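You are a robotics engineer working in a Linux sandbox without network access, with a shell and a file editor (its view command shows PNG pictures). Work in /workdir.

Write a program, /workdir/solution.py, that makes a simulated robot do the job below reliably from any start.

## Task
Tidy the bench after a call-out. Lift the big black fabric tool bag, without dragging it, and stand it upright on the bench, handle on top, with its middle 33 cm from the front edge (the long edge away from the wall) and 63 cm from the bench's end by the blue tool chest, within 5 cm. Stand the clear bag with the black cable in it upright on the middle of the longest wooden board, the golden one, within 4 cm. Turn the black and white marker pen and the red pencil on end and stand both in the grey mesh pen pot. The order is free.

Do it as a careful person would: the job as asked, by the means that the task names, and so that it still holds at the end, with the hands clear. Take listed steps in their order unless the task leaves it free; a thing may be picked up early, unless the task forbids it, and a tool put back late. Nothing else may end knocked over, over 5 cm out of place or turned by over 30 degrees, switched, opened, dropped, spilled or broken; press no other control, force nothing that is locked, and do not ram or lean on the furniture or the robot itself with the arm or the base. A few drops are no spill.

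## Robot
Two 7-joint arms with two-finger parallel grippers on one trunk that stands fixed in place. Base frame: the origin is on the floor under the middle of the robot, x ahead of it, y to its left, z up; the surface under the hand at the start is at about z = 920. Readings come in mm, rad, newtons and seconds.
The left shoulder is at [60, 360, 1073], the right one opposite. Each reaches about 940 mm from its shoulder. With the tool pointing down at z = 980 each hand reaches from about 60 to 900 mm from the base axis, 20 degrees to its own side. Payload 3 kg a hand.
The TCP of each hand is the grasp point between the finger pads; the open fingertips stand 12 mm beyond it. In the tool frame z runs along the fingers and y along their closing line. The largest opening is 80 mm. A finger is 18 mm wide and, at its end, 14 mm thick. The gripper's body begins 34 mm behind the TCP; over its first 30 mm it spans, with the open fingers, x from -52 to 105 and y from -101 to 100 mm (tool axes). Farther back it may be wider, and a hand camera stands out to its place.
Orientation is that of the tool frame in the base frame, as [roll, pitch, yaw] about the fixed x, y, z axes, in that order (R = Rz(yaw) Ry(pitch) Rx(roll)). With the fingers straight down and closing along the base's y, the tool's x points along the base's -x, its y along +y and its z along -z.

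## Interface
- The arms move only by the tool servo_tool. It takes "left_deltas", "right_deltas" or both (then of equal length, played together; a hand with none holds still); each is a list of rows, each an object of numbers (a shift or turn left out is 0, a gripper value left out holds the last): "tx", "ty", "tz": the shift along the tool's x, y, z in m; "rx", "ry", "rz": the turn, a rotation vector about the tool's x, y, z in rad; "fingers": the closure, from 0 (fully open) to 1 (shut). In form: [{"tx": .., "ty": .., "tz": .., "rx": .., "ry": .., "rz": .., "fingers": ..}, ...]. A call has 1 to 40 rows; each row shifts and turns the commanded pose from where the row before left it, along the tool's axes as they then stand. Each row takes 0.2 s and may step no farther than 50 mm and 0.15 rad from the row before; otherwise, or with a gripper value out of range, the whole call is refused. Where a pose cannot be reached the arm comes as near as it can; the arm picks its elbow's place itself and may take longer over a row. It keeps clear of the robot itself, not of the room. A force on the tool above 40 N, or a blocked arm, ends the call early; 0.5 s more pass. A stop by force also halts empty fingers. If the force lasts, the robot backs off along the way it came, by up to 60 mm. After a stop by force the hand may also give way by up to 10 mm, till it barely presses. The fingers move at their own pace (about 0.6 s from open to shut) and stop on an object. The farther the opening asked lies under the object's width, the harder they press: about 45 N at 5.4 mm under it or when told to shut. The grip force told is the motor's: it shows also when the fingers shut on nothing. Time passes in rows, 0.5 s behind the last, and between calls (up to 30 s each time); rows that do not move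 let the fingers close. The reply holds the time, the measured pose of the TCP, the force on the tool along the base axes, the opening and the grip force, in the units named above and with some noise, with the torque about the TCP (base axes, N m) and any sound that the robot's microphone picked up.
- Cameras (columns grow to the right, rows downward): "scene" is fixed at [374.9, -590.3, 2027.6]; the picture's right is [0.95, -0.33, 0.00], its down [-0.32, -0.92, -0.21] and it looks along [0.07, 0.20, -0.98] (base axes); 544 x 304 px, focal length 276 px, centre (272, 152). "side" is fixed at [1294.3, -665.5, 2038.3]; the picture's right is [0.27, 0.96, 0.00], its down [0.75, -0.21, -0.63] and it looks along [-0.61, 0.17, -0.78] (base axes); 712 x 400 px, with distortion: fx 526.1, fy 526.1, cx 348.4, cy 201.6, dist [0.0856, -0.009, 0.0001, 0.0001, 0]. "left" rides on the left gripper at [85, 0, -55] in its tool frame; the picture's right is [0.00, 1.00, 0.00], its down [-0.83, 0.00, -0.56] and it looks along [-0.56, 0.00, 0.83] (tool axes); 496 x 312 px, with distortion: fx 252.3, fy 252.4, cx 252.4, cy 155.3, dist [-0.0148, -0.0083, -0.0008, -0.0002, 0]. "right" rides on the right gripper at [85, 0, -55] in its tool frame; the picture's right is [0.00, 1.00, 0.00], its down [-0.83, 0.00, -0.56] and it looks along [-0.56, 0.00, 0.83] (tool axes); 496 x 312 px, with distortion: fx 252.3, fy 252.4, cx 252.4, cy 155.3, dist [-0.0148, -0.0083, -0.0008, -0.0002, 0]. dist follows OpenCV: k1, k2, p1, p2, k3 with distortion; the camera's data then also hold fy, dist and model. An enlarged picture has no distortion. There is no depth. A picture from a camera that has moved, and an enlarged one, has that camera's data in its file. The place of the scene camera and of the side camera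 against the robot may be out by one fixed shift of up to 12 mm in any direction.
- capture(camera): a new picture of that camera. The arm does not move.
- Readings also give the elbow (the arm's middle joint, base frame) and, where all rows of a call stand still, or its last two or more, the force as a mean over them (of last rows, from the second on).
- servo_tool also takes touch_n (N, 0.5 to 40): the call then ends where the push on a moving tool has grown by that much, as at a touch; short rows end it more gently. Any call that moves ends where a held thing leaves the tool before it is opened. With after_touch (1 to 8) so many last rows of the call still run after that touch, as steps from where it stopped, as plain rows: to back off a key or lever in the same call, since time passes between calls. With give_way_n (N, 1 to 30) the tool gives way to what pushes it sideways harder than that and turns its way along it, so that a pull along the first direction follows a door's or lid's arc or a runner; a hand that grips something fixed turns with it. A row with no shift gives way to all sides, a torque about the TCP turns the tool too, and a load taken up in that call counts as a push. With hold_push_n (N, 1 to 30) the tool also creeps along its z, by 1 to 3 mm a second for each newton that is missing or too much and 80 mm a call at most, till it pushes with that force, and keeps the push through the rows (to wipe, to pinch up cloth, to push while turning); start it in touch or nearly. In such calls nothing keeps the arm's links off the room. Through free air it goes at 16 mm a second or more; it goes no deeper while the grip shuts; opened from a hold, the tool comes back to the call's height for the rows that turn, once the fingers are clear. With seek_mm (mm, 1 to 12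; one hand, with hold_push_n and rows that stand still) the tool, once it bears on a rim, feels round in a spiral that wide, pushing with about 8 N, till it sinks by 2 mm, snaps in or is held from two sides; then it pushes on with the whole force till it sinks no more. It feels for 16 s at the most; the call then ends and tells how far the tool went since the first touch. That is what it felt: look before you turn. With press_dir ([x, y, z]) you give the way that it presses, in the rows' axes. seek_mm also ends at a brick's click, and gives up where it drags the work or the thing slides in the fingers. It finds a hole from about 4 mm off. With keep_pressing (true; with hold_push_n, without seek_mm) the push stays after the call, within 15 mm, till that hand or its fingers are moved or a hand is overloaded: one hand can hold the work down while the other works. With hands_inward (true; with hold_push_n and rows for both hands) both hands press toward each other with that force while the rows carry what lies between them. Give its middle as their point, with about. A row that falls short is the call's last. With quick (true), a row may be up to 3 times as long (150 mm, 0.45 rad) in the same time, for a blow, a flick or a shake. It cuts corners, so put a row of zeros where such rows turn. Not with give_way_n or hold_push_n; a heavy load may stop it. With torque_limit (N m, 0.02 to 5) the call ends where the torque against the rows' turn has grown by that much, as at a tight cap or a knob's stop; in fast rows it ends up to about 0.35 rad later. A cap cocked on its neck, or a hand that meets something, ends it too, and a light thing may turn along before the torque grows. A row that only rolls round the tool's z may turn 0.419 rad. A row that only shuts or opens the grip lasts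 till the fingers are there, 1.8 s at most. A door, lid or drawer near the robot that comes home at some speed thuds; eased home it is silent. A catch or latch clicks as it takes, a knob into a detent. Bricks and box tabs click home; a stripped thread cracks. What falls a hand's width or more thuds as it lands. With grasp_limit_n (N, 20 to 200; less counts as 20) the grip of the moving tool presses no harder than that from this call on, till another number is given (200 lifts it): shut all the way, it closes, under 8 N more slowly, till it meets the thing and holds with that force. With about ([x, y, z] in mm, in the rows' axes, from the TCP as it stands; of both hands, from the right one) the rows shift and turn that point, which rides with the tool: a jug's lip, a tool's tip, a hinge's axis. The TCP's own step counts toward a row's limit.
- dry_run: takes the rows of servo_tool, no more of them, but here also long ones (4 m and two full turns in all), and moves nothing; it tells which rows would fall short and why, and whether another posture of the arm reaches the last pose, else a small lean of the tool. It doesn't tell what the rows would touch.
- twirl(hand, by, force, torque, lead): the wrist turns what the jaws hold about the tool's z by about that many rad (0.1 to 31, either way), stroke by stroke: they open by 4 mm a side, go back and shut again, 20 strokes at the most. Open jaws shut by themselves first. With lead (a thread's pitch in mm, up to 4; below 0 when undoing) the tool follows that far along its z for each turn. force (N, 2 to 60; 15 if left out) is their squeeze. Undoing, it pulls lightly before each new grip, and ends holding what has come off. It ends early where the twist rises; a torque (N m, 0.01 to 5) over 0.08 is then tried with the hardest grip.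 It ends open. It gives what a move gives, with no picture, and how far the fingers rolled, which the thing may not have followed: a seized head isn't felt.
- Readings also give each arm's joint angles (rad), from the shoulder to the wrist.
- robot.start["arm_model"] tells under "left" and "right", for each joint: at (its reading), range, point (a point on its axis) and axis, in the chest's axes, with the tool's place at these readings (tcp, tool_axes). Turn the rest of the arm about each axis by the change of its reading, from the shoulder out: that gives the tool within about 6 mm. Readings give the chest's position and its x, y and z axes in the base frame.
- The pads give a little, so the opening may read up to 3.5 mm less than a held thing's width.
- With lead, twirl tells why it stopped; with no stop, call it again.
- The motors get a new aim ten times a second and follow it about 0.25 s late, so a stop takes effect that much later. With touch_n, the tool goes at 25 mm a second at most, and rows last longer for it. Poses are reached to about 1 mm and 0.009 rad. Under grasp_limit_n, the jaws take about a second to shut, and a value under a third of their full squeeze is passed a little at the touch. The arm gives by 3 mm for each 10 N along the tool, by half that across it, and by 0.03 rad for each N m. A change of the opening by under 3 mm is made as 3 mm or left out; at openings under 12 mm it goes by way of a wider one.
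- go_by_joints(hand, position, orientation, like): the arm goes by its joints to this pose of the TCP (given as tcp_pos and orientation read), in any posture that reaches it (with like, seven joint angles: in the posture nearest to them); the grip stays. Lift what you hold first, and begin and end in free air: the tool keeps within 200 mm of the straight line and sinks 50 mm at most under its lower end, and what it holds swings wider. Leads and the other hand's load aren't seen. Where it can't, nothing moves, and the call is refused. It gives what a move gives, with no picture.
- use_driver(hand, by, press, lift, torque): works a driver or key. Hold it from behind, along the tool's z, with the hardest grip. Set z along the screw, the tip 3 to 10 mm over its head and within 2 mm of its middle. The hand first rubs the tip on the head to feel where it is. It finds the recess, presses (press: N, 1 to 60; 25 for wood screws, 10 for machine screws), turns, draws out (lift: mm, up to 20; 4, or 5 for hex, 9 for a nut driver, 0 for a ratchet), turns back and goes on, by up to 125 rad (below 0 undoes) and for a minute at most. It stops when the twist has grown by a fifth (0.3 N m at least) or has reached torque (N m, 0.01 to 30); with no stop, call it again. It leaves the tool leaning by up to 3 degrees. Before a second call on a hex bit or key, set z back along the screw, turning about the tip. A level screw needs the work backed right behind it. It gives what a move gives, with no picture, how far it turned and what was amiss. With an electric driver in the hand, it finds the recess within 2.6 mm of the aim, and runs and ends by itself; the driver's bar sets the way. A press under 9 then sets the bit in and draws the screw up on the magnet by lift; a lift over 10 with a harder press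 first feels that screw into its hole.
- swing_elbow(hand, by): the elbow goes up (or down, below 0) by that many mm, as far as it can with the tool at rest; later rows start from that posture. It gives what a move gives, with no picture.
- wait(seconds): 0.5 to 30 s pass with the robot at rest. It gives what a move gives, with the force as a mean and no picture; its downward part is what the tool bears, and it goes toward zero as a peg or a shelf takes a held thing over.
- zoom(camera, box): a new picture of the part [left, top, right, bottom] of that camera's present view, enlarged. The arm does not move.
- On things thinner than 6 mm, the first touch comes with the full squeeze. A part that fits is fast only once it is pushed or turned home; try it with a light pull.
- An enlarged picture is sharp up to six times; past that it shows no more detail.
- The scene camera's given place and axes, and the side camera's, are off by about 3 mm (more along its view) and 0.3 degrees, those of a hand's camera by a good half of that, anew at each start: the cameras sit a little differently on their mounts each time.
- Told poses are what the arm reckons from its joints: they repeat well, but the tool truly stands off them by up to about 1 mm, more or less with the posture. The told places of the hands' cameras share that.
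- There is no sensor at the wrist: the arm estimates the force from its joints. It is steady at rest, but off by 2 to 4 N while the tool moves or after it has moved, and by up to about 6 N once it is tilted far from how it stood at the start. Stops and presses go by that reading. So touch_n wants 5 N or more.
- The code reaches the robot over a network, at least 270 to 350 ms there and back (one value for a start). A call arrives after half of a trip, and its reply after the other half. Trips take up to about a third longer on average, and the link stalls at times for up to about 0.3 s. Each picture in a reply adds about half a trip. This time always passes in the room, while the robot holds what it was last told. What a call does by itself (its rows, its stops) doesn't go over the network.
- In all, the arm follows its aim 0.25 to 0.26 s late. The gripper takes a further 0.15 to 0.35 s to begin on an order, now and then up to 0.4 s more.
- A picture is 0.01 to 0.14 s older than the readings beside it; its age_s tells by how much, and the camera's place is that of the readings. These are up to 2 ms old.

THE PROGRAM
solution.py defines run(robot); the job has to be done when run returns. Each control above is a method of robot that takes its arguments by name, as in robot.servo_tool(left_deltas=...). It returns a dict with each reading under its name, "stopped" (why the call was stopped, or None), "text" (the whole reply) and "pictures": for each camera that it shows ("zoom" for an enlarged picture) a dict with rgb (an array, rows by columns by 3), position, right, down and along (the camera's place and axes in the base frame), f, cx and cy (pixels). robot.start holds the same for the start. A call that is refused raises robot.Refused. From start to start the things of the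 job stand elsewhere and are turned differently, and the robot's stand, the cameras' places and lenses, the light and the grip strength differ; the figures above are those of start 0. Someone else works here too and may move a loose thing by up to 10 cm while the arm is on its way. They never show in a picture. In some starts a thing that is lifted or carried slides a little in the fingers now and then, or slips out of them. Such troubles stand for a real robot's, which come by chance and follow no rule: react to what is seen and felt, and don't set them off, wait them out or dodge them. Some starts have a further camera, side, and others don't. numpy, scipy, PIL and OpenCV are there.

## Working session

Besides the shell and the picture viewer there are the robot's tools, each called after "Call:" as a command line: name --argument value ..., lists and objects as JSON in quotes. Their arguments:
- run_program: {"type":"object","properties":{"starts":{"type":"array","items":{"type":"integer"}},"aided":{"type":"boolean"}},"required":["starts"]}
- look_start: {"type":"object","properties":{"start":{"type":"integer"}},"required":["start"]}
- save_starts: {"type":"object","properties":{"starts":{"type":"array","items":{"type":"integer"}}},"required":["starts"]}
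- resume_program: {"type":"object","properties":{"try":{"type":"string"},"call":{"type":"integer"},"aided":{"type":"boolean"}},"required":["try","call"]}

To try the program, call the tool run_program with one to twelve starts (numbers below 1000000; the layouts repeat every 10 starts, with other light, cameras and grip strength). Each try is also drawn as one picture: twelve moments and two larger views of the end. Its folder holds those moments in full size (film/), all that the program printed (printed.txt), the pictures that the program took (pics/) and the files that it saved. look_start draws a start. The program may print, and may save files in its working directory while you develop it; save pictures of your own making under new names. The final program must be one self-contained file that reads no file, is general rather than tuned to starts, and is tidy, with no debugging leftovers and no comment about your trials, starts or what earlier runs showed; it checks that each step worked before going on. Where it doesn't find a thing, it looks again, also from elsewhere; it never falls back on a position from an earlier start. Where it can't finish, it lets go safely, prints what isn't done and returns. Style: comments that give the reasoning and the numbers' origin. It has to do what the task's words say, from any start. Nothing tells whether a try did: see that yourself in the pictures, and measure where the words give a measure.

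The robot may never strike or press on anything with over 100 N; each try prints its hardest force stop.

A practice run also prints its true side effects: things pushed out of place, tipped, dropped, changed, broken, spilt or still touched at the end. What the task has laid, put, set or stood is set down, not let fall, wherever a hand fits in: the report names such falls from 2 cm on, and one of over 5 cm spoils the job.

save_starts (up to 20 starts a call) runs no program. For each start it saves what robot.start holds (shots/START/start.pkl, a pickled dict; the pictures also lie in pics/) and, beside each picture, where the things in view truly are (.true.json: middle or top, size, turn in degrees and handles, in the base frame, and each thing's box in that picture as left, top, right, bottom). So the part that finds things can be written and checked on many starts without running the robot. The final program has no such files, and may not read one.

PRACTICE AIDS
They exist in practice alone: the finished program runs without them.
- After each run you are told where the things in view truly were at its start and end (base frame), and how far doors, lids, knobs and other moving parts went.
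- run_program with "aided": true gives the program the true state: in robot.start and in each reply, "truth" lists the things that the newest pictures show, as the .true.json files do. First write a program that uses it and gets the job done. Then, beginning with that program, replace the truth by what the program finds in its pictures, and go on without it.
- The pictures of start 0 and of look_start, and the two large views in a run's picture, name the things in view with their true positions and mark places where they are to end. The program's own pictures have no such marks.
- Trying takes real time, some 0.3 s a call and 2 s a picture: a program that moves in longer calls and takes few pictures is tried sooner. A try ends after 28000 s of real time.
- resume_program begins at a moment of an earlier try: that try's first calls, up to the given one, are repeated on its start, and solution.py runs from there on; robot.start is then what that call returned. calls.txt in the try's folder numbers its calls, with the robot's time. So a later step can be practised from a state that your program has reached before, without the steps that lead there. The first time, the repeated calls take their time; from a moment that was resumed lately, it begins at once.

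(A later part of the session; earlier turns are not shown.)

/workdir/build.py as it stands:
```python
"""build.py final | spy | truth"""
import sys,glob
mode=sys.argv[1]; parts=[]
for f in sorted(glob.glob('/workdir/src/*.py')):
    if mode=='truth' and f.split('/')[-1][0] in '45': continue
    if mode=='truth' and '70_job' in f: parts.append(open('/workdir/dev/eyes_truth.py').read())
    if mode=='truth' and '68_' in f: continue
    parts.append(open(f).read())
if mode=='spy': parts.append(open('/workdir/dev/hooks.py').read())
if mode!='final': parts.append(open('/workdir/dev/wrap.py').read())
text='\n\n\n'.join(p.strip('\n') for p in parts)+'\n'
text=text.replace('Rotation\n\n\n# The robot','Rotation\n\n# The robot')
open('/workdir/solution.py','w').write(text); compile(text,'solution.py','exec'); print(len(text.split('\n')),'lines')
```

```bash
cd /workdir && cp -r src src_ctx9 && python build.py final && sed -n 1,420p solution.py
```

```text
1892 lines
"""Tidies the bench: moves the tool bag, stands the cable bag on the golden board, and puts two pens in the pot.

In this file "bag" is the black tool bag and "pouch" is the clear bag with the cable. Lengths are in mm,
angles in rad and forces in N, all in the robot's base frame.

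Finding: the cameras give no depth, but the things' shapes and the bench's height are known. So a thing's
outline is projected into pictures taken from several sides, and moved till it matches their colour steps.
Planning: each step offers many grasps and ways. They are followed with the arm's model among blocks that
stand for the things, and the one with the most room and joint travel is taken.
Doing: a thing is looked at once more just before it is taken, and each grip is checked by the fingers'
opening. All is carried low and set down by touch. After a step the thing is found anew, and the step is
repeated from whatever state it has left till the pictures show that it is done.
"""
from contextlib import suppress
from copy import copy
from dataclasses import dataclass, replace
from itertools import product

import cv2
import numpy as np
from scipy.spatial.transform import Rotation

# The robot's figures.
HANDS = ("left", "right")
BENCH_Z = 920.0
POLE = np.array([-152.0, 0.0, 0.0])       # the camera pole between the arms, 50 mm thick
CAMERA_IN_TOOL = np.array([85.0, 0.0, -55.0])
CAMERA_SLANT = np.arctan2(0.56, 0.83)     # a hand's camera looks this far off the tool's z, towards -x
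FULL_OPENING = 80.0
PAD_REACH, PAD_HALF_WIDTH = 12.0, 9.0     # a pad's far corners, from the TCP

# The task's figures.
BAG_FROM_FRONT, BAG_FROM_END = 330.0, 630.0
BAG_TOLERANCE, POUCH_TOLERANCE = 50.0, 40.0
SIGHT_ERROR = 8.0                         # kept in hand for what the cameras may be out by

# The things' sizes, measured in pictures. A thing's frame lies under its middle, with x along it.
# A stance is half the length and half the width of what it stands on, and the height of its middle.
BAG_HALF = (135.0, 128.0)
BAG_BODY_HEIGHT, BAG_HEIGHT = 215.0, 245.0
BAG_STANCE = (125.0, 100.0, 122.0)
HANDLE = np.array([0.0, 58.5, 235.0])     # the middle of the handle's bar, which runs along x
HANDLE_THICKNESS = 12.0
BAG_HANG = np.radians(18)                 # the handle is off the middle, so the bag hangs this aslant
BAG_WEIGHT = 25.0
POUCH_HALF, POUCH_HEIGHT = (52.0, 42.0), 200.0
POUCH_STANCE = (52.0, 30.0, 100.0)
POUCH_TOP, POUCH_TAPER = 53.0, 0.57       # it is a wedge: this thick at the top, and this much more for each mm down
BOARD_HALF, BOARD_HEIGHT = (150.0, 70.0), 18.0
POT_RADIUS, POT_HEIGHT, POT_FLOOR = 40.0, 98.0, 5.0
PENS = {"marker": (135.0, 9.0), "pencil": (172.0, 4.0)}     # length, radius


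UP = np.array([0.0, 0.0, 1.0])


def unit(v):
    v = np.asarray(v, float)
    return v / np.linalg.norm(v, axis=-1, keepdims=True)


def heading(yaw):
    """The level unit vector that points along yaw."""
    return np.stack([np.cos(yaw), np.sin(yaw), np.zeros_like(yaw, float)], -1)


def bearing(v):
    return float(np.arctan2(v[1], v[0]))


def wrap(angle, period=2 * np.pi):
    return (angle + period / 2) % period - period / 2


def level(v):
    """The part of v that lies in the bench's plane."""
    return np.asarray(v, float) * [1.0, 1.0, 0.0]


def gap(a, b):
    """The distance of two points as seen from above."""
    return float(np.linalg.norm(level(a) - level(b)))


def pose(position, z, x):
    """The 4 x 4 frame at position with this z axis, and an x axis as near to x as can be."""
    z = unit(z)
    x = unit(x - z * np.dot(z, x))
    frame = np.eye(4)
    frame[:3] = np.column_stack([x, np.cross(z, x), z, position])
    return frame


def upright(position, yaw):
    return pose(position, UP, heading(yaw))


def shifted(frame, by):
    frame = frame.copy()
    frame[..., :3, 3] += by
    return frame


def turned(frame, axis, angle, about):
    """The frame, turned about the line that runs along axis through the point about."""
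    move = np.eye(4)
    move[:3, :3] = Rotation.from_rotvec(unit(axis) * angle).as_matrix()
    move[:3, 3] = about - move[:3, :3] @ about
    return move @ frame


def carried(frame, points):
    """Points given in frames (..., 4, 4), in the base frame: (..., number of points, 3)."""
    return np.asarray(points, float) @ np.swapaxes(frame[..., :3, :3], -1, -2) + frame[..., None, :3, 3]


def turn_between(a, b):
    """The rotation vector, in a's own axes, that takes frames a to frames b."""
    change = np.swapaxes(a[..., :3, :3], -1, -2) @ b[..., :3, :3]
    return Rotation.from_matrix(change.reshape(-1, 3, 3)).as_rotvec().reshape(change.shape[:-1])


def between(a, b, step, turn):
    """Evenly spaced frames from a (left out) to b, at most step mm and turn rad apart."""
    spin, shift = turn_between(a, b), b[..., :3, 3] - a[..., :3, 3]
    count = int(np.ceil(max(np.linalg.norm(shift, axis=-1).max() / step,
                            np.linalg.norm(spin, axis=-1).max() / turn, 1e-6)))
    frames = []
    for share in np.arange(1, count + 1) / count:
        frame = shifted(a, shift * share)
        part = Rotation.from_rotvec(spin.reshape(-1, 3) * share).as_matrix()
        frame[..., :3, :3] = a[..., :3, :3] @ part.reshape(a[..., :3, :3].shape)
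        frames.append(frame)
    return frames


@dataclass
class Block:
    """Room that something takes up: a prism that stands on the bench, with rounded corners."""
    middle: np.ndarray
    yaw: float
    half: tuple
    top: float
    rounding: float = 0.0

    def distance(self, points):
        offset = points - self.middle
        along = np.abs(offset @ heading(self.yaw)) - self.half[0]
        across = np.abs(offset @ heading(self.yaw + np.pi / 2)) - self.half[1]
        aside = (np.hypot(np.maximum(along, 0), np.maximum(across, 0))
                 + np.minimum(np.maximum(along, across), 0) - self.rounding)
        above = points[..., 2] - self.top
        return np.hypot(np.maximum(aside, 0), np.maximum(above, 0)) + np.minimum(np.maximum(aside, above), 0)


def clearance(centres, radii, blocks):
    """The least room between balls (..., number, 3) and the blocks."""
    room = np.full(centres.shape[:-2], np.inf)
    for block in blocks:
        room = np.minimum(room, (block.distance(centres) - radii).min(-1))
    return room


def frames_at(rows, height, stance):
    """The frames of a thing whose base touches this height, for rows of (x, y, yaw, pitch, roll)."""
    frames = np.tile(np.eye(4), (len(rows), 1, 1))
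    frames[:, :3, :3] = Rotation.from_euler("ZYX", rows[:, 2:]).as_matrix()
    middles = np.column_stack([rows[:, :2], height + np.abs(frames[:, 2, :3]) @ stance])
    frames[:, :3, 3] = middles - stance[2] * frames[:, :3, 2]
    return frames


@dataclass
class Place:
    """Where a thing is: the point under its middle, and the way that its x axis points."""
    foot: np.ndarray
    yaw: float = 0.0
    tilt: tuple = (0.0, 0.0)        # the pitch and roll of a thing that leans, half on something else
    stance: tuple = (0.0, 0.0, 0.0)
    score: float = 1.0

    @property
    def row(self):
        return np.array([*self.foot[:2], self.yaw, *self.tilt])

    @property
    def frame(self):
        return frames_at(self.row[None], self.foot[2], self.stance)[0]

    @property
    def surroundings(self):
        """Where the thing may be after someone has moved it."""
        return Block(self.foot, 0.0, (130, 130), BENCH_Z + BAG_HEIGHT)


@dataclass
class Bench:
    corner: np.ndarray      # where the front edge meets the end by the tool chest
    inward: np.ndarray      # from the front edge towards the wall
    along: np.ndarray       # from that end along the bench

    def point(self, from_front, from_end):
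        return self.corner + from_front * self.inward + from_end * self.along

    def depth(self, points):
        return (points - self.corner) @ self.inward

    @property
    def work_area(self):
        """The bench's free wing, up to the clutter along the wall."""
        return Block(self.point(380, 750), bearing(self.inward), (390, 750), BENCH_Z + BAG_HEIGHT)


def hand_balls(opening):
    """Balls (x, y, z, radius; tool frame) that cover the hand, as measured in its pictures."""
    balls = [(0, y, z, 22) for y in range(-81, 82, 27) for z in (-54, -78, -100)]   # palm
    balls += [(-36, 0, -62, 27), (93, 0, -66, 23), (55, 0, -85, 14)]               # box, camera, stalk
    balls += [(0, y, -128, 28) for y in (-65, 65)] + [(0, 0, z, 48) for z in (-140, -190, -245)]
    balls += [(0, side * (opening / 2 + 15), -22, 13) for side in (-1, 1)]          # fingers
    balls += [(0, side * (opening / 2 + 7), 2, 11) for side in (-1, 1)]
    return np.array(balls, float)


class Arm:
    """One arm's kinematics from robot.start["arm_model"]; every method takes many postures at once."""

    LINK_RADII = np.array([70, 70, 68, 68, 68, 65, 62, 55, 55], float)
    LEAST_BEND = 0.62      # the arm is stretched straight at an elbow reading of 0.47 rad

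    def __init__(self, model, chest):
        self.at = np.array(model["at"])
        self.low, self.high = np.array(model["range"]).T
        self.low[3] = self.LEAST_BEND - 0.05
        self.points = carried(chest, model["point"])
        self.axes = unit(model["axis"]) @ chest[:3, :3].T
        x, _, z = np.array(model["tool_axes"]) @ chest[:3, :3].T
        self.tool = pose(carried(chest, [model["tcp"]])[0], z, x)
        self.shoulder = self.points[0]
        self.column = Block(level(self.shoulder), 0.0, (0, 0), self.shoulder[2] + 40, 85)
        self.skews = np.cross(np.eye(3), self.axes[:, None, :])
        # Seeds for the inverse: the start posture with the shoulder, upper arm and wrist turned about.
        random = np.random.default_rng(0)
        self.seeds = self.at + random.uniform(-1, 1, (8, 7)) * [1.0, 0.3, 1.3, 0.3, 1.3, 0.5, 0.0]
        self.seeds[:, 6] = (self.low[6] + self.high[6]) / 2 + np.resize([-1.7, 1.7], 8)

    def forward(self, q):
        """The joints' points and axes, and the tool's frame."""
        spin, shift = np.tile(np.eye(3), (len(q), 1, 1)), np.zeros((len(q), 3))
        points, axes = np.empty((2, len(q), 7, 3))
        for joint, skew in enumerate(self.skews):
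            points[:, joint] = spin @ self.points[joint] + shift
            axes[:, joint] = spin @ self.axes[joint]
            angle = (q[:, joint] - self.at[joint])[:, None, None]
            spin = spin @ (np.eye(3) + np.sin(angle) * skew + (1 - np.cos(angle)) * (skew @ skew))
            shift = points[:, joint] - spin @ self.points[joint]
        tool = np.tile(np.eye(4), (len(q), 1, 1))
        tool[:, :3] = spin @ self.tool[:3]
        tool[:, :3, 3] += shift
        return points, axes, tool

    def solve(self, q, goals, rounds, centring=0.0):
        """Damped least squares from q towards the goal frames: the postures, and which got there."""
        scale = 300.0       # mm of shift that weigh as much as one rad of turn
        for done in range(rounds + 1):
            points, axes, tool = self.forward(q)
            spin = (tool[:, :3, :3] @ turn_between(tool, goals)[..., None])[..., 0]
            error = np.hstack([(goals - tool)[:, :3, 3] / scale, spin])
            if done == rounds:
                return q, np.linalg.norm(error, axis=1) < 0.006
            jacobian = np.concatenate([np.cross(axes, tool[:, None, :3, 3] - points) / scale, axes], 2)
            off_centre = (2 * q - self.low - self.high) / (self.high - self.low)
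            drift = -centring * off_centre ** 3 * (done < rounds - 4)
            missing = error - np.einsum("nji,nj->ni", jacobian, drift)
            square = np.swapaxes(jacobian, 1, 2) @ jacobian + 1e-3 * np.eye(6)
            step = drift + (jacobian @ np.linalg.solve(square, missing[..., None]))[..., 0]
            step /= np.maximum(np.abs(step).max(1, keepdims=True) / 0.5, 1)
            q = np.clip(q + step, self.low, self.high)

    def slack(self, q):
        """How far the joint that is nearest to its stop can still turn."""
        return np.minimum(q - self.low, self.high - q).min(-1)

    def links(self, q):
        """The centres of balls (LINK_RADII) that cover the arm from shoulder to wrist, and the tool's frame."""
        points, axes, tool = self.forward(q)
        shoulder, upper, elbow, wrist = (points[:, joint] for joint in (1, 2, 3, 4))
        forearm = wrist - elbow
        centres = [shoulder, (shoulder + upper) / 2, elbow + 40 * axes[:, 3], elbow - 40 * axes[:, 3],
                   elbow + forearm * 0.35, elbow + forearm * 0.7, wrist,
                   wrist + 65 * axes[:, 5], wrist - 65 * axes[:, 5]]
        return np.stack(centres, 1), tool


class Trouble(Exception):
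    """A step did not go as planned; the message says what was seen or felt."""


class NoWay(Trouble):
    """A step cannot be begun as things are, so it is no use trying it again at once."""


class Caught(Exception):
    """A hand cannot get free, so the arms must not move on."""


@dataclass
class Plan:
    hand: str
    frames: np.ndarray      # the tool's key frames, in their order
    first: np.ndarray       # the postures at the first and the last of them
    last: np.ndarray
    merit: float            # 1 with ample room and joint travel, less for all that is tight or costly
    detail: object = None

    def likeness(self, other):
        """1 if both plans take the same hand to the same place, 2 if in the same posture, too; else 0."""
        same = (self.hand == other.hand and self.frames.shape == other.frames.shape
                and np.allclose(self.frames[:2, :3], other.frames[:2, :3], atol=[0.15, 0.15, 0.15, 15], rtol=0))
        return same * (2 if np.abs(self.first - other.first).max() < 0.5 else 1)


def other_hand(hand):
    return HANDS[1 - HANDS.index(hand)]


class Body:
    """Plans and makes the arms' moves. One arm works at a time, while the other is parked."""

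    CRUISE = BENCH_Z + 260      # an empty hand travels above the tallest thing, wherever that may have been put

    def __init__(self, robot, layout):
        self.robot, self.layout = robot, layout
        self.readings = robot.start
        x, _, z = np.array(robot.start["chest axes"])
        chest = pose(robot.start["chest position"], z, x)
        self.arms = {hand: Arm(robot.start["arm_model"][hand], chest) for hand in HANDS}
        self.load = {hand: np.empty((0, 4)) for hand in HANDS}     # balls round what a hand holds
        self.parking = {hand: self.posture(hand) for hand in HANDS}
        self.parked = set()
        self.holding = None     # the hand that holds something
        self.tried = []         # plans that were begun or refused; their likes count for less from then on

    def frame(self, hand):
        frame = np.eye(4)
        frame[:3, :3] = Rotation.from_euler("xyz", self.readings[f"{hand}_orientation"]).as_matrix()
        frame[:3, 3] = self.readings[f"{hand}_tcp_pos"]
        return frame

    def is_at(self, hand, frame):
        here = self.frame(hand)
        return np.linalg.norm((here - frame)[:3, 3]) < 12 and np.linalg.norm(turn_between(here, frame)) < 0.1

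    def posture(self, hand):
        return np.array(self.readings[f"{hand}_joint angles"], float)

    def opening(self, hand):
        return self.readings[f"{hand}_width"]

    def force(self, hand):
        return np.array(self.readings[f"{hand}_force"], float)

    # ---- planning

    def room(self, hand, q, blocks, balls, other_posture):
        """The least room (mm) that the arm and these balls on its tool have at the postures q."""
        arm = self.arms[hand]
        links, tool = arm.links(q)
        on_tool = carried(tool, balls[:, :3])
        centres = np.concatenate([links[:, 2:], on_tool], 1)
        radii = np.concatenate([Arm.LINK_RADII[2:], balls[:, 3]])
        # The links keep a hand's width above the bench, for the low clutter that is not modelled.
        room = np.minimum(clearance(centres, radii, blocks),
                          (links[:, 2:, 2] - Arm.LINK_RADII[2:]).min(1) - BENCH_Z - 60)
        trunk = [each.column for each in self.arms.values()] + [Block(POLE, 0.0, (0, 0), 3000, 30)]
        room = np.minimum(room, clearance(centres, radii, trunk))
        own = np.linalg.norm(on_tool[:, :, None] - links[:, None, :4], axis=-1)
        room = np.minimum(room, (own - balls[:, 3, None] - Arm.LINK_RADII[:4]).min((1, 2)))
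        other_links, other_tool = self.arms[other_hand(hand)].links(other_posture[None])
        # Two big balls are enough for the idle hand.
        idle = np.vstack([other_links[0], carried(other_tool[0], [(0, 0, -60), (0, 0, -200)])])
        idle_radii = np.append(Arm.LINK_RADII, [125, 80])
        apart = np.linalg.norm(centres[:, :, None] - idle, axis=-1) - radii[:, None] - idle_radii
        return np.minimum(room, apart.min((1, 2)) - 20)

    def plans(self, hand, options, blocks, opening, good=0.75):
        """Plans, best first, for options of (cost, key frames, detail).

        Each option is tried from several postures and followed the way the servo would, with the least
        joint motion. Cheap options come first, and the search ends once a plan has the merit good.
        """
        if not options:
            return []
        arm, balls = self.arms[hand], hand_balls(opening)
        keys = np.array([option[1] for option in options], float)
        centres = carried(keys, balls[:, :3])
        # The robot may hold a hand as far as 70 mm off the other arm's shoulder.
        crowding = 1 - clearance(centres, balls[:, 3], [self.arms[other_hand(hand)].column]).min(1) / 70
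        costs = np.array([option[0] for option in options]) + 0.5 * np.maximum(crowding, 0)
        # An arm reaches about 940 mm.
        usable = np.flatnonzero((np.linalg.norm(keys[..., :3, 3] - arm.shoulder, axis=-1).max(1) < 945)
                                & (clearance(centres, balls[:, 3], blocks).min(1) > 3))
        usable = usable[np.argsort(costs[usable], kind="stable")]
        seeds = np.vstack([self.posture(hand), arm.seeds])
        found = []
        for begin in range(0, len(usable), 48):
            index = np.repeat(usable[begin:begin + 48], len(seeds))
            if found and found[0].merit > min(good, 0.9 - costs[index[0]]):
                break
            q, alive = arm.solve(np.resize(seeds, (len(index), 7)), keys[index, 0], 30, centring=0.2)
            path = [keys[usable[begin:begin + 48], 0]]
            for key in np.swapaxes(keys[usable[begin:begin + 48], 1:], 0, 1):
                path += between(path[-1], key, 45, 0.25)
            first, ease, which = q.copy(), np.ones(len(q)), np.arange(len(q))
            for frames in path:
                which, q = which[alive], q[alive]
                if not len(which):
                    break
                before = q
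                q, alive = arm.solve(q, frames[which // len(seeds)], 3)
                room, slack = self.room(hand, q, blocks, balls, self.parking[other_hand(hand)]), arm.slack(q)
```

```bash
cd /workdir && head -40 runs/037_start73/full.txt | cut -c1-200
```

```text
  c15 survey
  c20 bench goal error 3
  c29 examine bag guess[1,2,-0° s0.33] -> ok [2,1,0° s0.35] n=3
  c36 examine pouch guess[1,2,-1° s0.45] -> ok [2,-1,0° s0.54] n=3
  c40 examine pot guess[2,-3,0° s0.70] -> ok [0,-2,0° s0.76] n=2
  c47 examine board guess[0,0,-0° s0.61] -> ok [-1,-0,0° s0.59] n=2
  pen_in_pot marker s0.05 err [104.  55.  56.] true off 139
  c49 examine marker guess[4,-0,-0° s0.53] -> ok [-1,2,-0° s0.59] n=1
  c51 examine pencil guess[6,2,-0° s0.64] -> ok [6,-1,0° s0.70] n=1
  c55 begin bag left  merit 0.49 t=145
  c57 glance bag [2,1,2° s0.32]
  c60 take bag's handle left w=11.6 F=23.9
  ! call 61 servo_tool stopped: stopped in row 8 (left hand): the held thing left the tool; the commanded pose is now the measured one
Trouble: it has slipped out of the fingers
  c74 examine bag guess[2,-1,0° s0.35] -> ok [2,1,0° s0.35] n=3
Trouble: no way to handle the bag was found
Trouble: no way to handle the pouch was found
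  c79 begin marker left 35.0 merit 0.97 t=202
  c81 glance marker [-3,-0,0° s0.64]
  c83 glance marker [-3,-0,0° s0.67]
  c85 take marker left w=19.4 F=24.1
  c89 begin marker left  merit 0.99 t=227
  c90 glance pot [0,-1,0° s0.70]
  c93 glance pot [-1,-2,0° s0.58]
  ~ call 96 servo_tool: marker moved [  4. -12.  -2.] to [509.0, 178.0, 990.0] yaw -75.0->-74.0 tilt 70 hand dist 47 t=243.8
  c105 examine pot guess[0,-1,0° s0.70] -> ok [-0,-1,0° s0.68] n=2
  pen_in_pot marker s0.50 err [-7.  9. -5.] true off 17
  c115 begin pencil right 22.0 merit 0.71 t=280
  c117 glance pencil [7,3,-0° s0.71]
  c119 glance pencil [6,3,-0° s0.74]
  c121 take pencil right w=5.9 F=24.0
  c127 begin pencil right  merit 0.90 t=305
  c128 glance pot [1,-3,0° s0.72]
  c131 glance pot [none]
  c136 begin pencil right  merit 0.89 t=324
  c137 glance pot [0,-3,0° s0.72]
  ~ call 142 servo_tool: pencil moved [ -9.   6. -12.] to [507.0, 212.0, 997.0] yaw -76.0->-60.0 tilt 57 hand dist 66 t=341.8
  c152 examine pot guess[0,-3,0° s0.72] -> ok [-0,-3,0° s0.84] n=2
  pen_in_pot pencil s0.68 err [-4. -3.  1.] true off 20
  c162 examine bag guess[2,1,0° s0.35] -> ok [2,1,0° s0.34] n=3
```

```bash
cd /workdir && sed -n 420,860p solution.py
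```

```text
                room, slack = self.room(hand, q, blocks, balls, self.parking[other_hand(hand)]), arm.slack(q)
                alive &= (room > 3) & (slack > 0.04) & (np.abs(q - before).max(1) < 0.6)
                # 25 mm of room and 0.3 rad of joint travel count as ample: the model is true to 6 mm.
                ease[which] = np.minimum(ease[which], np.minimum(room / 25, slack / 0.3))
            for at, last in zip(which[alive[:len(which)]], q[alive[:len(which)]]):
                merit = ease[at] - costs[index[at]] - 0.015 * np.linalg.norm(first[at] - self.posture(hand))
                found.append(Plan(hand, keys[index[at]], first[at], last, merit, options[index[at]][2]))
                found[-1].merit -= 0.25 * sum(map(found[-1].likeness, self.tried))
            found.sort(key=lambda plan: -plan.merit)
        return found

    def route(self, hand, goal, blocks, cruise):
        """Postures that lead to the goal by straight lines in joint space, or None."""
        arm, start, other = self.arms[hand], self.posture(hand), self.posture(other_hand(hand))
        balls = np.vstack([hand_balls(FULL_OPENING), self.load[hand]])
        ends = self.room(hand, np.array([start, goal]), blocks, balls, other) - 2

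        def clear(stops):
            q = np.vstack([np.linspace(a, b, int(np.abs(b - a).max() / 0.05) + 2) for a, b in zip(stops, stops[1:])])
            # Away from its ends a way keeps 45 mm of room; near them it needs only the room that they have.
            needed = np.minimum(ends[0] + 40 * np.abs(q - start).max(1) ** 2,
                                ends[1] + 40 * np.abs(q - goal).max(1) ** 2)
            # From a low end it climbs to the cruising height at 45 degrees or more.
            tools = arm.forward(q)[2]
            lowest = (carried(tools, balls[:, :3])[..., 2] - balls[:, 3]).min(1)
            slopes = [lowest[end] - 20 + np.linalg.norm((tools - tools[end])[:, :2, 3], axis=1) for end in (0, -1)]
            return (np.all(lowest >= np.minimum(np.minimum(*slopes), cruise))
                    and np.all(self.room(hand, q, blocks, balls, other) >= np.minimum(needed, 45)))

        if clear([start, goal]):
            return [goal]
        for rise in (80, 160, 260):
            raised = shifted(arm.forward(np.array([start, goal]))[2], rise * UP)
            high = arm.solve(np.array([start, goal]), raised, 12)[0]
            for stops in ([high[0], goal], [high[1], goal], [high[0], high[1], goal]):
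                if clear([start] + stops):
                    return stops
        random = np.random.default_rng(0)
        vias = np.clip((start + goal) / 2 + random.normal(0, 0.6, (300, 7)), arm.low + 0.1, arm.high - 0.1)
        vias = vias[self.room(hand, vias, blocks, balls, other) > 80]
        for via in sorted(vias, key=lambda q: np.linalg.norm(q - start) + np.linalg.norm(q - goal))[:60]:
            for stops in ([via, goal], [high[0], via, high[1], goal]):
                if clear([start] + stops):
                    return stops
        return None

    # ---- moving

    def call(self, control, **arguments):
        """Runs a control that moves, keeps its readings and returns why it stopped early, if it did."""
        try:
            self.readings = getattr(self.robot, control)(**arguments)
        except self.robot.Refused as refusal:
            return f"refused: {refusal}"
        stopped = self.readings["stopped"]
        if self.holding and ("left the tool" in (stopped or "") or self.opening(self.holding) < 2):
            self.holding = None
            raise Trouble("it has slipped out of the fingers")
        return stopped

    def travel(self, hand, goal):
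        """Goes to a posture through free air, high up if it can; returns whether it got there."""
        # What a hand holds is carried low, so that it has not far to fall.
        for cruise in (BENCH_Z,) if len(self.load[hand]) else (self.CRUISE, BENCH_Z):
            stops = self.route(hand, goal, self.layout.blocks(floor=30 if len(self.load[hand]) else 100), cruise)
            if stops is not None:
                break
        else:
            return False
        self.parked.discard(hand)
        for stop in stops:
            # Short legs keep the robot's own way close to the line that was checked.
            legs = int(np.abs(stop - self.posture(hand)).max() / 1.0) + 1
            if not all(self.leg(hand, q) for q in np.linspace(self.posture(hand), stop, legs + 1)[1:]):
                return False
        return True

    def leg(self, hand, q, halvings=2):
        """A move by the joints; where the robot refuses it, in halves, and at last by the servo."""
        frame = self.arms[hand].forward(q[None])[2][0]
        stopped = self.call("go_by_joints", hand=hand, position=frame[:3, 3].tolist(), like=q.tolist(),
                            orientation=Rotation.from_matrix(frame[:3, :3]).as_euler("xyz").tolist())
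        if stopped and not stopped.startswith("refused"):
            raise Trouble(stopped)
        if stopped and halvings:
            return self.leg(hand, (self.posture(hand) + q) / 2, halvings - 1) and self.leg(hand, q, halvings - 1)
        return not stopped or (not self.feel(hand, [frame]) and self.is_at(hand, frame))

    def park(self, hand):
        if hand not in self.parked and not self.travel(hand, self.parking[hand]):
            raise Trouble(f"the {hand} arm has no clear way back")
        self.parked.add(hand)

    def begin(self, planner):
        """Goes to the start of the planner's best plan that the robot can follow; returns that plan, or None."""
        for _ in range(10):
            plan = max(planner(), key=lambda plan: plan.merit, default=None)
            if plan is None:
                break
            self.park(other_hand(plan.hand))
            if self.travel(plan.hand, plan.first) and self.reaches(plan.hand, plan.frames):
                return plan
            self.tried.append(plan)
        return None

    def reaches(self, hand, frames):
        """Asks the robot whether it can take the tool through these frames."""
        if len(frames) == 1:
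            return True
        rows = self.rows(hand, frames, 120, 0.5)[:40]
        return "fall short" not in self.robot.dry_run(**{f"{hand}_deltas": rows})["text"]

    def rows(self, hand, frames, step, turn):
        """The servo's rows for straight lines through the frames, at most step mm and turn rad each."""
        path = [self.frame(hand)]
        for frame in frames:
            path += between(path[-1], frame, step, turn)
        rows = []
        for a, b in zip(path, path[1:]):
            change = np.append(a[:3, :3].T @ (b - a)[:3, 3] / 1000, turn_between(a, b))
            rows.append(dict(zip(("tx", "ty", "tz", "rx", "ry", "rz"), change.tolist())))
        return rows

    def feel(self, hand, frames, step=25.0, turn=0.1, **options):
        """Moves through the frames by step mm in each 0.2 s; returns why it stopped early, if it did."""
        rows = self.rows(hand, frames, step, turn)
        for begin in range(0, len(rows), 40):       # a call takes 40 rows
            stopped = self.call("servo_tool", **{f"{hand}_deltas": rows[begin:begin + 40]}, **options)
            if stopped:
                return stopped
        return None

    def glide(self, hand, frames, step=25.0, turn=0.1, **options):
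        """Like feel, for a move that has to get to its end."""
        stopped = self.feel(hand, frames, step, turn, **options)
        if stopped:
            raise Trouble(stopped)
        if not self.is_at(hand, frames[-1]):
            raise Trouble(f"the {hand} arm has fallen short")

    def grip(self, hand, opening, **options):
        """Drives the fingers to this opening, or on to what is between them; returns the opening then."""
        closure = float(np.clip(1 - opening / FULL_OPENING, 0, 1))
        self.call("servo_tool", **{f"{hand}_deltas": [{"fingers": closure}]}, **options)
        return self.opening(hand)

    def weigh(self, hand):
        """The weight that the hand bears (N), read at rest."""
        self.call("wait", seconds=0.6)
        return -self.force(hand)[2]


class View:
    """A picture with its camera, turned into maps of the colours that tell the things from the bench.

    The maps are logarithms of ratios, so a step in them does not depend on exposure or colour cast.
    What is hidden or outside the picture reads NaN.
    """

    def __init__(self, picture, opening=None):
        self.position = np.array(picture["position"], float)
        self.axes = np.array([picture[name] for name in ("right", "down", "along")], float)
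        self.focus = np.array([picture["f"], picture.get("fy", picture["f"])], float)
        self.centre = np.array([picture["cx"], picture["cy"]], float) - 0.5
        self.distortion = (0, 0) if picture.get("dist") is None else picture["dist"]
        self.on_hand = opening is not None
        red, green, blue = cv2.split(cv2.GaussianBlur(np.asarray(picture["rgb"], np.float32), (0, 0), 0.7))
        # Wood is much redder than blue; black, grey and white things and the floor are not.
        wood = np.maximum(red - 0.7 * blue, 0)
        grey = -np.log(wood / max(np.percentile(wood, 92), 40) + 0.25)
        # The 15 added to each channel drowns the grain in dark parts.
        red, green, blue = (np.log(channel + 15) for channel in (red, green, blue))
        # Film takes the yellow out of the wood behind it, even where that is overexposed.
        # Mesh and pens are cooler in hue than any wood, the bench's dark strip included.
        gold, cool = 2 * green - red - blue, 2 * blue - red - green
        self.maps = dict(grey=grey, gold=gold, veil=grey - 2 * gold, cool=cool, red=red - green - gold,
                         white=blue, black=-red)
        self.hidden = np.zeros_like(red)
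        if self.on_hand:
            # The fingers reach up to 0.28 focal lengths under the middle; their pads are 105 mm away.
            rows, columns = np.indices(red.shape)
            self.hidden[(rows > self.centre[1] + 0.28 * self.focus[1])
                        & (np.abs(columns - self.centre[0]) > (opening / 2 - 4) / 105 * self.focus[0])] = np.nan

    def project(self, points):
        """The pixels of points (..., 3), and their depths."""
        local = (np.asarray(points, float) - self.position) @ self.axes.T
        depth = np.maximum(local[..., 2], 20.0)
        ray = local[..., :2] / depth[..., None]
        square = np.minimum((ray ** 2).sum(-1, keepdims=True), 2.0)
        ray = ray * (1 + self.distortion[0] * square + self.distortion[1] * square ** 2)
        return (ray * self.focus + self.centre).astype(np.float32), depth

    def read(self, colour, pixels):
        """A map's values at pixels (rows, columns, 2)."""
        pixels = pixels.astype(np.float32)
        return cv2.remap(self.maps[colour], pixels, None, cv2.INTER_LINEAR) + cv2.remap(
            self.hidden, pixels, None, cv2.INTER_LINEAR, borderValue=np.nan)

    def without(self, point_sets):
        """This view with all that is behind the convex hulls of these sets of points hidden."""
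        view = copy(self)
        view.hidden = self.hidden.copy()
        for points in point_sets:
            pixels, depth = self.project(points)
            if np.any(depth > 20):
                cv2.fillConvexPoly(view.hidden, cv2.convexHull(pixels[depth > 20].round().astype(np.int32)), np.nan)
        return view


def outline(pixels, count):
    """Evenly spaced points on the convex hulls of sets of pixels (sets, pixels, 2), and the outward normals."""
    sets = np.arange(len(pixels))[:, None]
    ways = heading(np.linspace(0, 2 * np.pi, 41))[:, :2].astype(np.float32)
    corners = pixels[sets, np.argmax(ways @ np.swapaxes(pixels, 1, 2), 2)]
    sides = np.diff(corners, axis=1)
    lengths = np.linalg.norm(sides, axis=2) + 1e-4
    ends = np.cumsum(lengths, 1)
    runs = ends[:, -1:] * ((np.arange(count, dtype=np.float32) + 0.5) / count)
    side = (runs[:, :, None] > ends[:, None, :-1]).sum(2)
    tangents = sides[sets, side] / lengths[sets, side, None]
    points = corners[sets, side + 1] - tangents * (ends[sets, side] - runs)[..., None]
    return points, tangents[..., ::-1] * np.float32([1, -1])


@dataclass
class Part:
    """A convex piece of a thing, which stands out from what is round it by a step in a colour map."""
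    corners: np.ndarray
    colour: str
    step: float             # a step of this size counts as clear
    depth: float = 12.0     # it may be probed this far in from its outline
    evenness: float = 0.0   # how much it counts against a fit that only one side of the outline shows


def agreement(parts, frames, views, band, count=48):
    """How much of the parts' outlines the views show, -1 to 1, for a thing at each of these frames.

    The colours are compared up to band mm to each side of an outline: a wide band finds a thing
    from afar, a narrow one places it exactly. What no view sees counts neither for nor against.
    """
    total, seen = np.zeros((2, len(frames)))
    for part in parts:
        corners = carried(frames, part.corners)
        for view in views:
            pixels, depths = view.project(corners)
            inside = (np.abs(pixels - view.centre) < view.centre).all(2).any(1) & (depths.min(1) > 20)
            if not inside.any():
                continue
            points, normals = outline(pixels[inside], count)
            scale = (view.focus[0] / depths[inside].mean(1))[:, None, None]     # pixels to the mm
            inward, outward = (normals * np.maximum(reach * scale, 1.5) for reach in (min(band, part.depth), band))
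            steps = sum(view.read(part.colour, points - share * inward)
                        - view.read(part.colour, points + share * outward) for share in (0.35, 1.0)) / 2
            known, shown = np.isfinite(steps), np.nan_to_num(np.tanh(steps / part.step))
            # The edge of some bigger thing fits one side only; so what is not shown all round is taken off.
            uneven = known * (shown - shown.sum(1, keepdims=True) / np.maximum(known.sum(1, keepdims=True), 1))
            one_sided = np.linalg.norm((uneven[..., None] * normals).sum(1), axis=1)
            weight = np.minimum(scale[:, 0, 0], 1.0) / (count * len(parts))
            total[inside] += weight * (shown.sum(1) - part.evenness * one_sided)
            seen[inside] += weight * known.sum(1)
    return total / (seen + 0.2)


def rod(start, end, radius):
    """The corners of a piece of a pen that lies along x."""
    around = np.linspace(0, 2 * np.pi, 8, endpoint=False)
    return np.array([(x, radius * np.cos(a), radius + radius * np.sin(a)) for x in (start, end) for a in around])


def disc(radius, height):
    return radius * heading(np.linspace(0, 2 * np.pi, 24, endpoint=False)) + height * UP


@dataclass
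class Look:
    """What a thing looks like."""
    parts: list
    size: tuple         # half its length and half its width
    period: float       # it looks the same again after this turn; 0 if it is round
    enough: float       # the least agreement in close views that counts as seeing it
    close: tuple        # how it is best looked at: from how many sides, at what tilt (degrees), from how far
    stance: tuple = (0.0, 0.0, 0.0)
    leans: tuple = ()   # the pitches and rolls that it has with one side of its base on a board

    @property
    def corners(self):
        return np.vstack([part.corners for part in self.parts])

    @property
    def slender(self):
        return self.size[0] > 2 * self.size[1]


# The corners of the three crumpled shapes were fitted to their outlines in pictures from all sides.
BAG_CORNERS = np.array([
    (-131, -127, 20), (-142, 126, 51), (139, -117, 51), (139, 128, 54), (-107, -100, 134), (-28, 120, 128),
    (110, 99, 131), (116, -73, 148), (-87, 16, 196), (-64, -50, 191), (27, -60, 194), (-43, 62, 240), (42, 61, 240)])
FILM_CORNERS = np.array([
    (47, 22, -4), (-47, -8, 20), (-37, -22, 25), (-36, 32, 2), (15, -30, 14), (31, -39, 57), (-20, -39, 85),
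    (-44, 35, 124), (35, 41, 148), (-36, -32, 155), (24, -36, 166), (48, -5, 160), (-51, 19, 200), (-42, -3, 195),
    (-3, 38, 181), (47, 19, 199)])
COIL_CORNERS = np.array([
    (-20, 18, 26), (-27, 12, 44), (-24, -20, 40), (17, -19, 47), (23, 19, 30), (-31, -11, 130), (-24, -21, 139),
    (-21, 19, 139), (23, -20, 139), (24, 21, 142), (28, 7, 131), (-19, 0, 163), (-2, 17, 167), (4, -17, 165),
    (17, 9, 163)])
BOARD_CORNERS = np.array(list(product((-1, 1), (-1, 1), (0, 1)))) * (*BOARD_HALF, BOARD_HEIGHT)
# Each least agreement is about two thirds of what the thing's own outline gives, and well above that of clutter.
LOOKS = {
    "bag": Look([Part(BAG_CORNERS, "grey", 0.6, 30)], (110, 100), 2 * np.pi, 0.24, (3, 45, 430),
                BAG_STANCE, ((0.08, 0), (-0.08, 0), (0, 0.09), (0, -0.09))),
    "pouch": Look([Part(COIL_CORNERS, "grey", 0.4), Part(FILM_CORNERS, "veil", 0.4)],
                  (40, 30), 2 * np.pi, 0.31, (3, 38, 330), POUCH_STANCE, ((0.25, 0), (-0.25, 0))),
    "pot": Look([Part(np.vstack([disc(40, 2), disc(41.5, 97)]), "cool", 0.2, 12, 0.5)],
                (40, 40), 0.0, 0.4, (2, 25, 350)),
    "board": Look([Part(BOARD_CORNERS, "gold", 0.1, 30)], BOARD_HALF, np.pi, 0.4, (2, 25, 480)),
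    "marker": Look([Part(rod(-68, 68, 8.3), "cool", 0.3, 8, 0.7), Part(rod(-60, 20, 8.3), "white", 0.3, 8, 0.7),
                    Part(rod(20, 68, 8.3), "black", 0.6, 8, 0.7)], (68, 8), 2 * np.pi, 0.38, (1, 20, 390)),
    "pencil": Look([Part(rod(-68, 68, 3.8), "red", 0.5, 3.5, 1.0)], (68, 4), np.pi, 0.38, (1, 20, 390)),
}
# What shows of a pen in the pot, for each way up, with x upward. The mesh hides half of it, and the
# marker's barrel may be in shade; so its black top, which is the cap or the plug, counts double.
LOOKS_IN_POT = {
    "marker": [2 * [Part(rod(top, 68, 8.3), "black", 0.6, 6, 1.0)] + [Part(rod(*barrel, 8.3), "white", 0.3, 8, 0.7)]
               for top, barrel in ((35, (-60, 20)), (58, (-20, 60)))],
    "pencil": [LOOKS["pencil"].parts],
}
ENOUGH_IN_POT = 0.235       # midway between the least that a pen gives and the most that the pot alone does


def climb(score, start, scales, step, finest):
    """The peak of score(rows, step) near start, on ever finer grids of step times scales; and its height."""
    around = np.array(list(product(*[(0, -scale, scale) if scale else (0,) for scale in scales])))
    best = np.array(start, float)
    while True:
        for _ in range(6):
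            scores = score(best + step * around, step)
            best += step * around[np.argmax(scores)]
            if np.argmax(scores) == 0:
                break
        if step <= finest:
            return best, float(scores.max())
        step /= 2


def fitted(parts, views, frames_of, start, scales, step, finest=0.7):
    """The row of numbers near start whose frame fits the views best, and its agreement."""
    def score(rows, step):
        return agreement(parts, frames_of(rows), views, max(1.6 * step, 4.0), 48 if step > 2 else 96)

    return climb(score, start, scales, step, finest)


def refined(look, place, views, step, finest=0.7, tilting=False):
    """The place near this one that fits the views best."""
    turn = bool(look.period) / max(look.size[0], 40)
    tips = np.any(look.leans, axis=0) / look.stance[2] if tilting else (0, 0)
    row, score = fitted(look.parts, views, lambda rows: frames_at(rows, place.foot[2], look.stance),
                        place.row, (1, 1, turn, *tips), step, finest)
    return Place(np.append(row[:2], place.foot[2]), row[2], tuple(row[3:]), look.stance, score)


def grid(half, grain):
    """Level points, grain apart, out to half[0] along x and half[1] along y."""
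    x, y = np.meshgrid(*(np.arange(-int(size / grain), int(size / grain) + 1) * grain for size in half))
    return np.stack([x, y, np.zeros_like(x)], -1)


def standing_out(view, part, spots, window):
    """How far the part's colour at a grid of spots is above its mean over a window of them, -1 to 1."""
    values = view.read(part.colour, view.project(spots)[0])
    known = np.isfinite(values).astype(np.float32)
    mean = cv2.blur(np.nan_to_num(values), (window, window)) / (cv2.blur(known, (window, window)) + 1e-6)
    return np.tanh((values - mean) / (2 * part.step))


def flat_fits(look, views, spots, yaws, grain):
    """How well a flat thing fits at each yaw and spot: the views are laid together at its height and filtered."""
    offsets = grid([np.hypot(*look.size) + 4 * grain] * 2, grain)
    fits = np.full((len(yaws), *spots.shape[:2]), np.inf, np.float32)
    for part in look.parts:
        middle, half = (part.corners.max(0) + part.corners.min(0)) / 2, np.ptp(part.corners, axis=0) / 2
        window = int(6 * half[1] / grain) + 5       # three times its width
        layers = np.array([standing_out(view, part, spots + middle[2] * UP, window) for view in views])
        mosaic = (np.nansum(layers, 0) / (np.isfinite(layers).sum(0) + 0.5)).astype(np.float32)
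        for fit, yaw in zip(fits, yaws):
            outside = (np.abs(offsets @ upright(np.zeros(3), yaw)[:3, :3] - middle) - half)[..., :2].max(-1)
            patch, border = outside <= 0, (outside > grain) & (outside < 4 * grain)
            kernel = (patch / patch.sum() - border / border.sum()).astype(np.float32)
            np.minimum(fit, cv2.filter2D(mosaic, -1, kernel), out=fit)
    return fits


def guesses(look, views, area):
    """The ten likeliest places on a grid over the area, which is a block."""
    length, width = look.size
    grain = max(width / 6, 3.0) if look.slender else width / 3
    spots = carried(upright(area.middle, area.yaw), grid(np.add(area.half, length * look.slender), grain))
    if look.slender:
        yaws = np.arange(0, look.period, max(width / length / 2, 0.08))
        fits = flat_fits(look, views, spots, yaws, grain)
    else:
        yaws = np.radians([0, 60, 120] if look.period else [0])
        feet = spots.reshape(-1, 3)
        frames = [shifted(np.tile(upright(np.zeros(3), area.yaw + yaw), (len(feet), 1, 1)), feet) for yaw in yaws]
        fits = np.reshape([agreement(look.parts, each, views, 1.3 * grain, 24) for each in frames],
                          (len(yaws), *spots.shape[:2]))
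    strength, found = np.where(area.distance(spots) <= 0, fits.max(0), 0), []
    while len(found) < 10 and strength.max() > 0.02:
        peak = np.unravel_index(np.argmax(strength), strength.shape)
        found.append(Place(spots[peak], area.yaw + yaws[np.argmax(fits[:, peak[0], peak[1]])]))
        strength[np.linalg.norm(spots - spots[peak], axis=-1) < max(length, 45)] = 0
    return found


def best_turn(look, place, views):
    """The best fit near this place, whichever way the thing may be turned."""
    step = float(np.clip(look.size[1] / 4, 4, 16))
    turns = np.arange(0, look.period or 0.1, np.pi if look.slender else np.pi / 6)
    rough = [refined(look, Place(place.foot, place.yaw + turn), views, step, step / 2) for turn in turns]
    return by_score(refined(look, each, views, step / 2) for each in by_score(rough)[:4])[0]


def by_score(places):
    return sorted(places, key=lambda place: -place.score)


def search(look, views, area):
    """The three best fits in the area, best first."""
    # The fixed cameras may be 15 mm out: good for guessing, but not for placing.
    close = [view for view in views if view.on_hand]
    step, distinct = float(np.clip(look.size[1] / 3, 6, 24)), []
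    for place in by_score(refined(look, guess, close, step, step / 2) for guess in guesses(look, views, area)):
        if area.distance(place.foot) < 20 and all(gap(place.foot, better.foot) > 25 for better in distinct):
            distinct.append(place)
    return by_score(best_turn(look, place, close) for place in distinct[:3])


def upright_or_leaning(look, place, views):
    """A thing's upright place; or, if that fits clearly better, one where it leans, half on some edge."""
    rough = [refined(look, replace(place, yaw=place.yaw + turn, tilt=lean), views, 12, 6)
```

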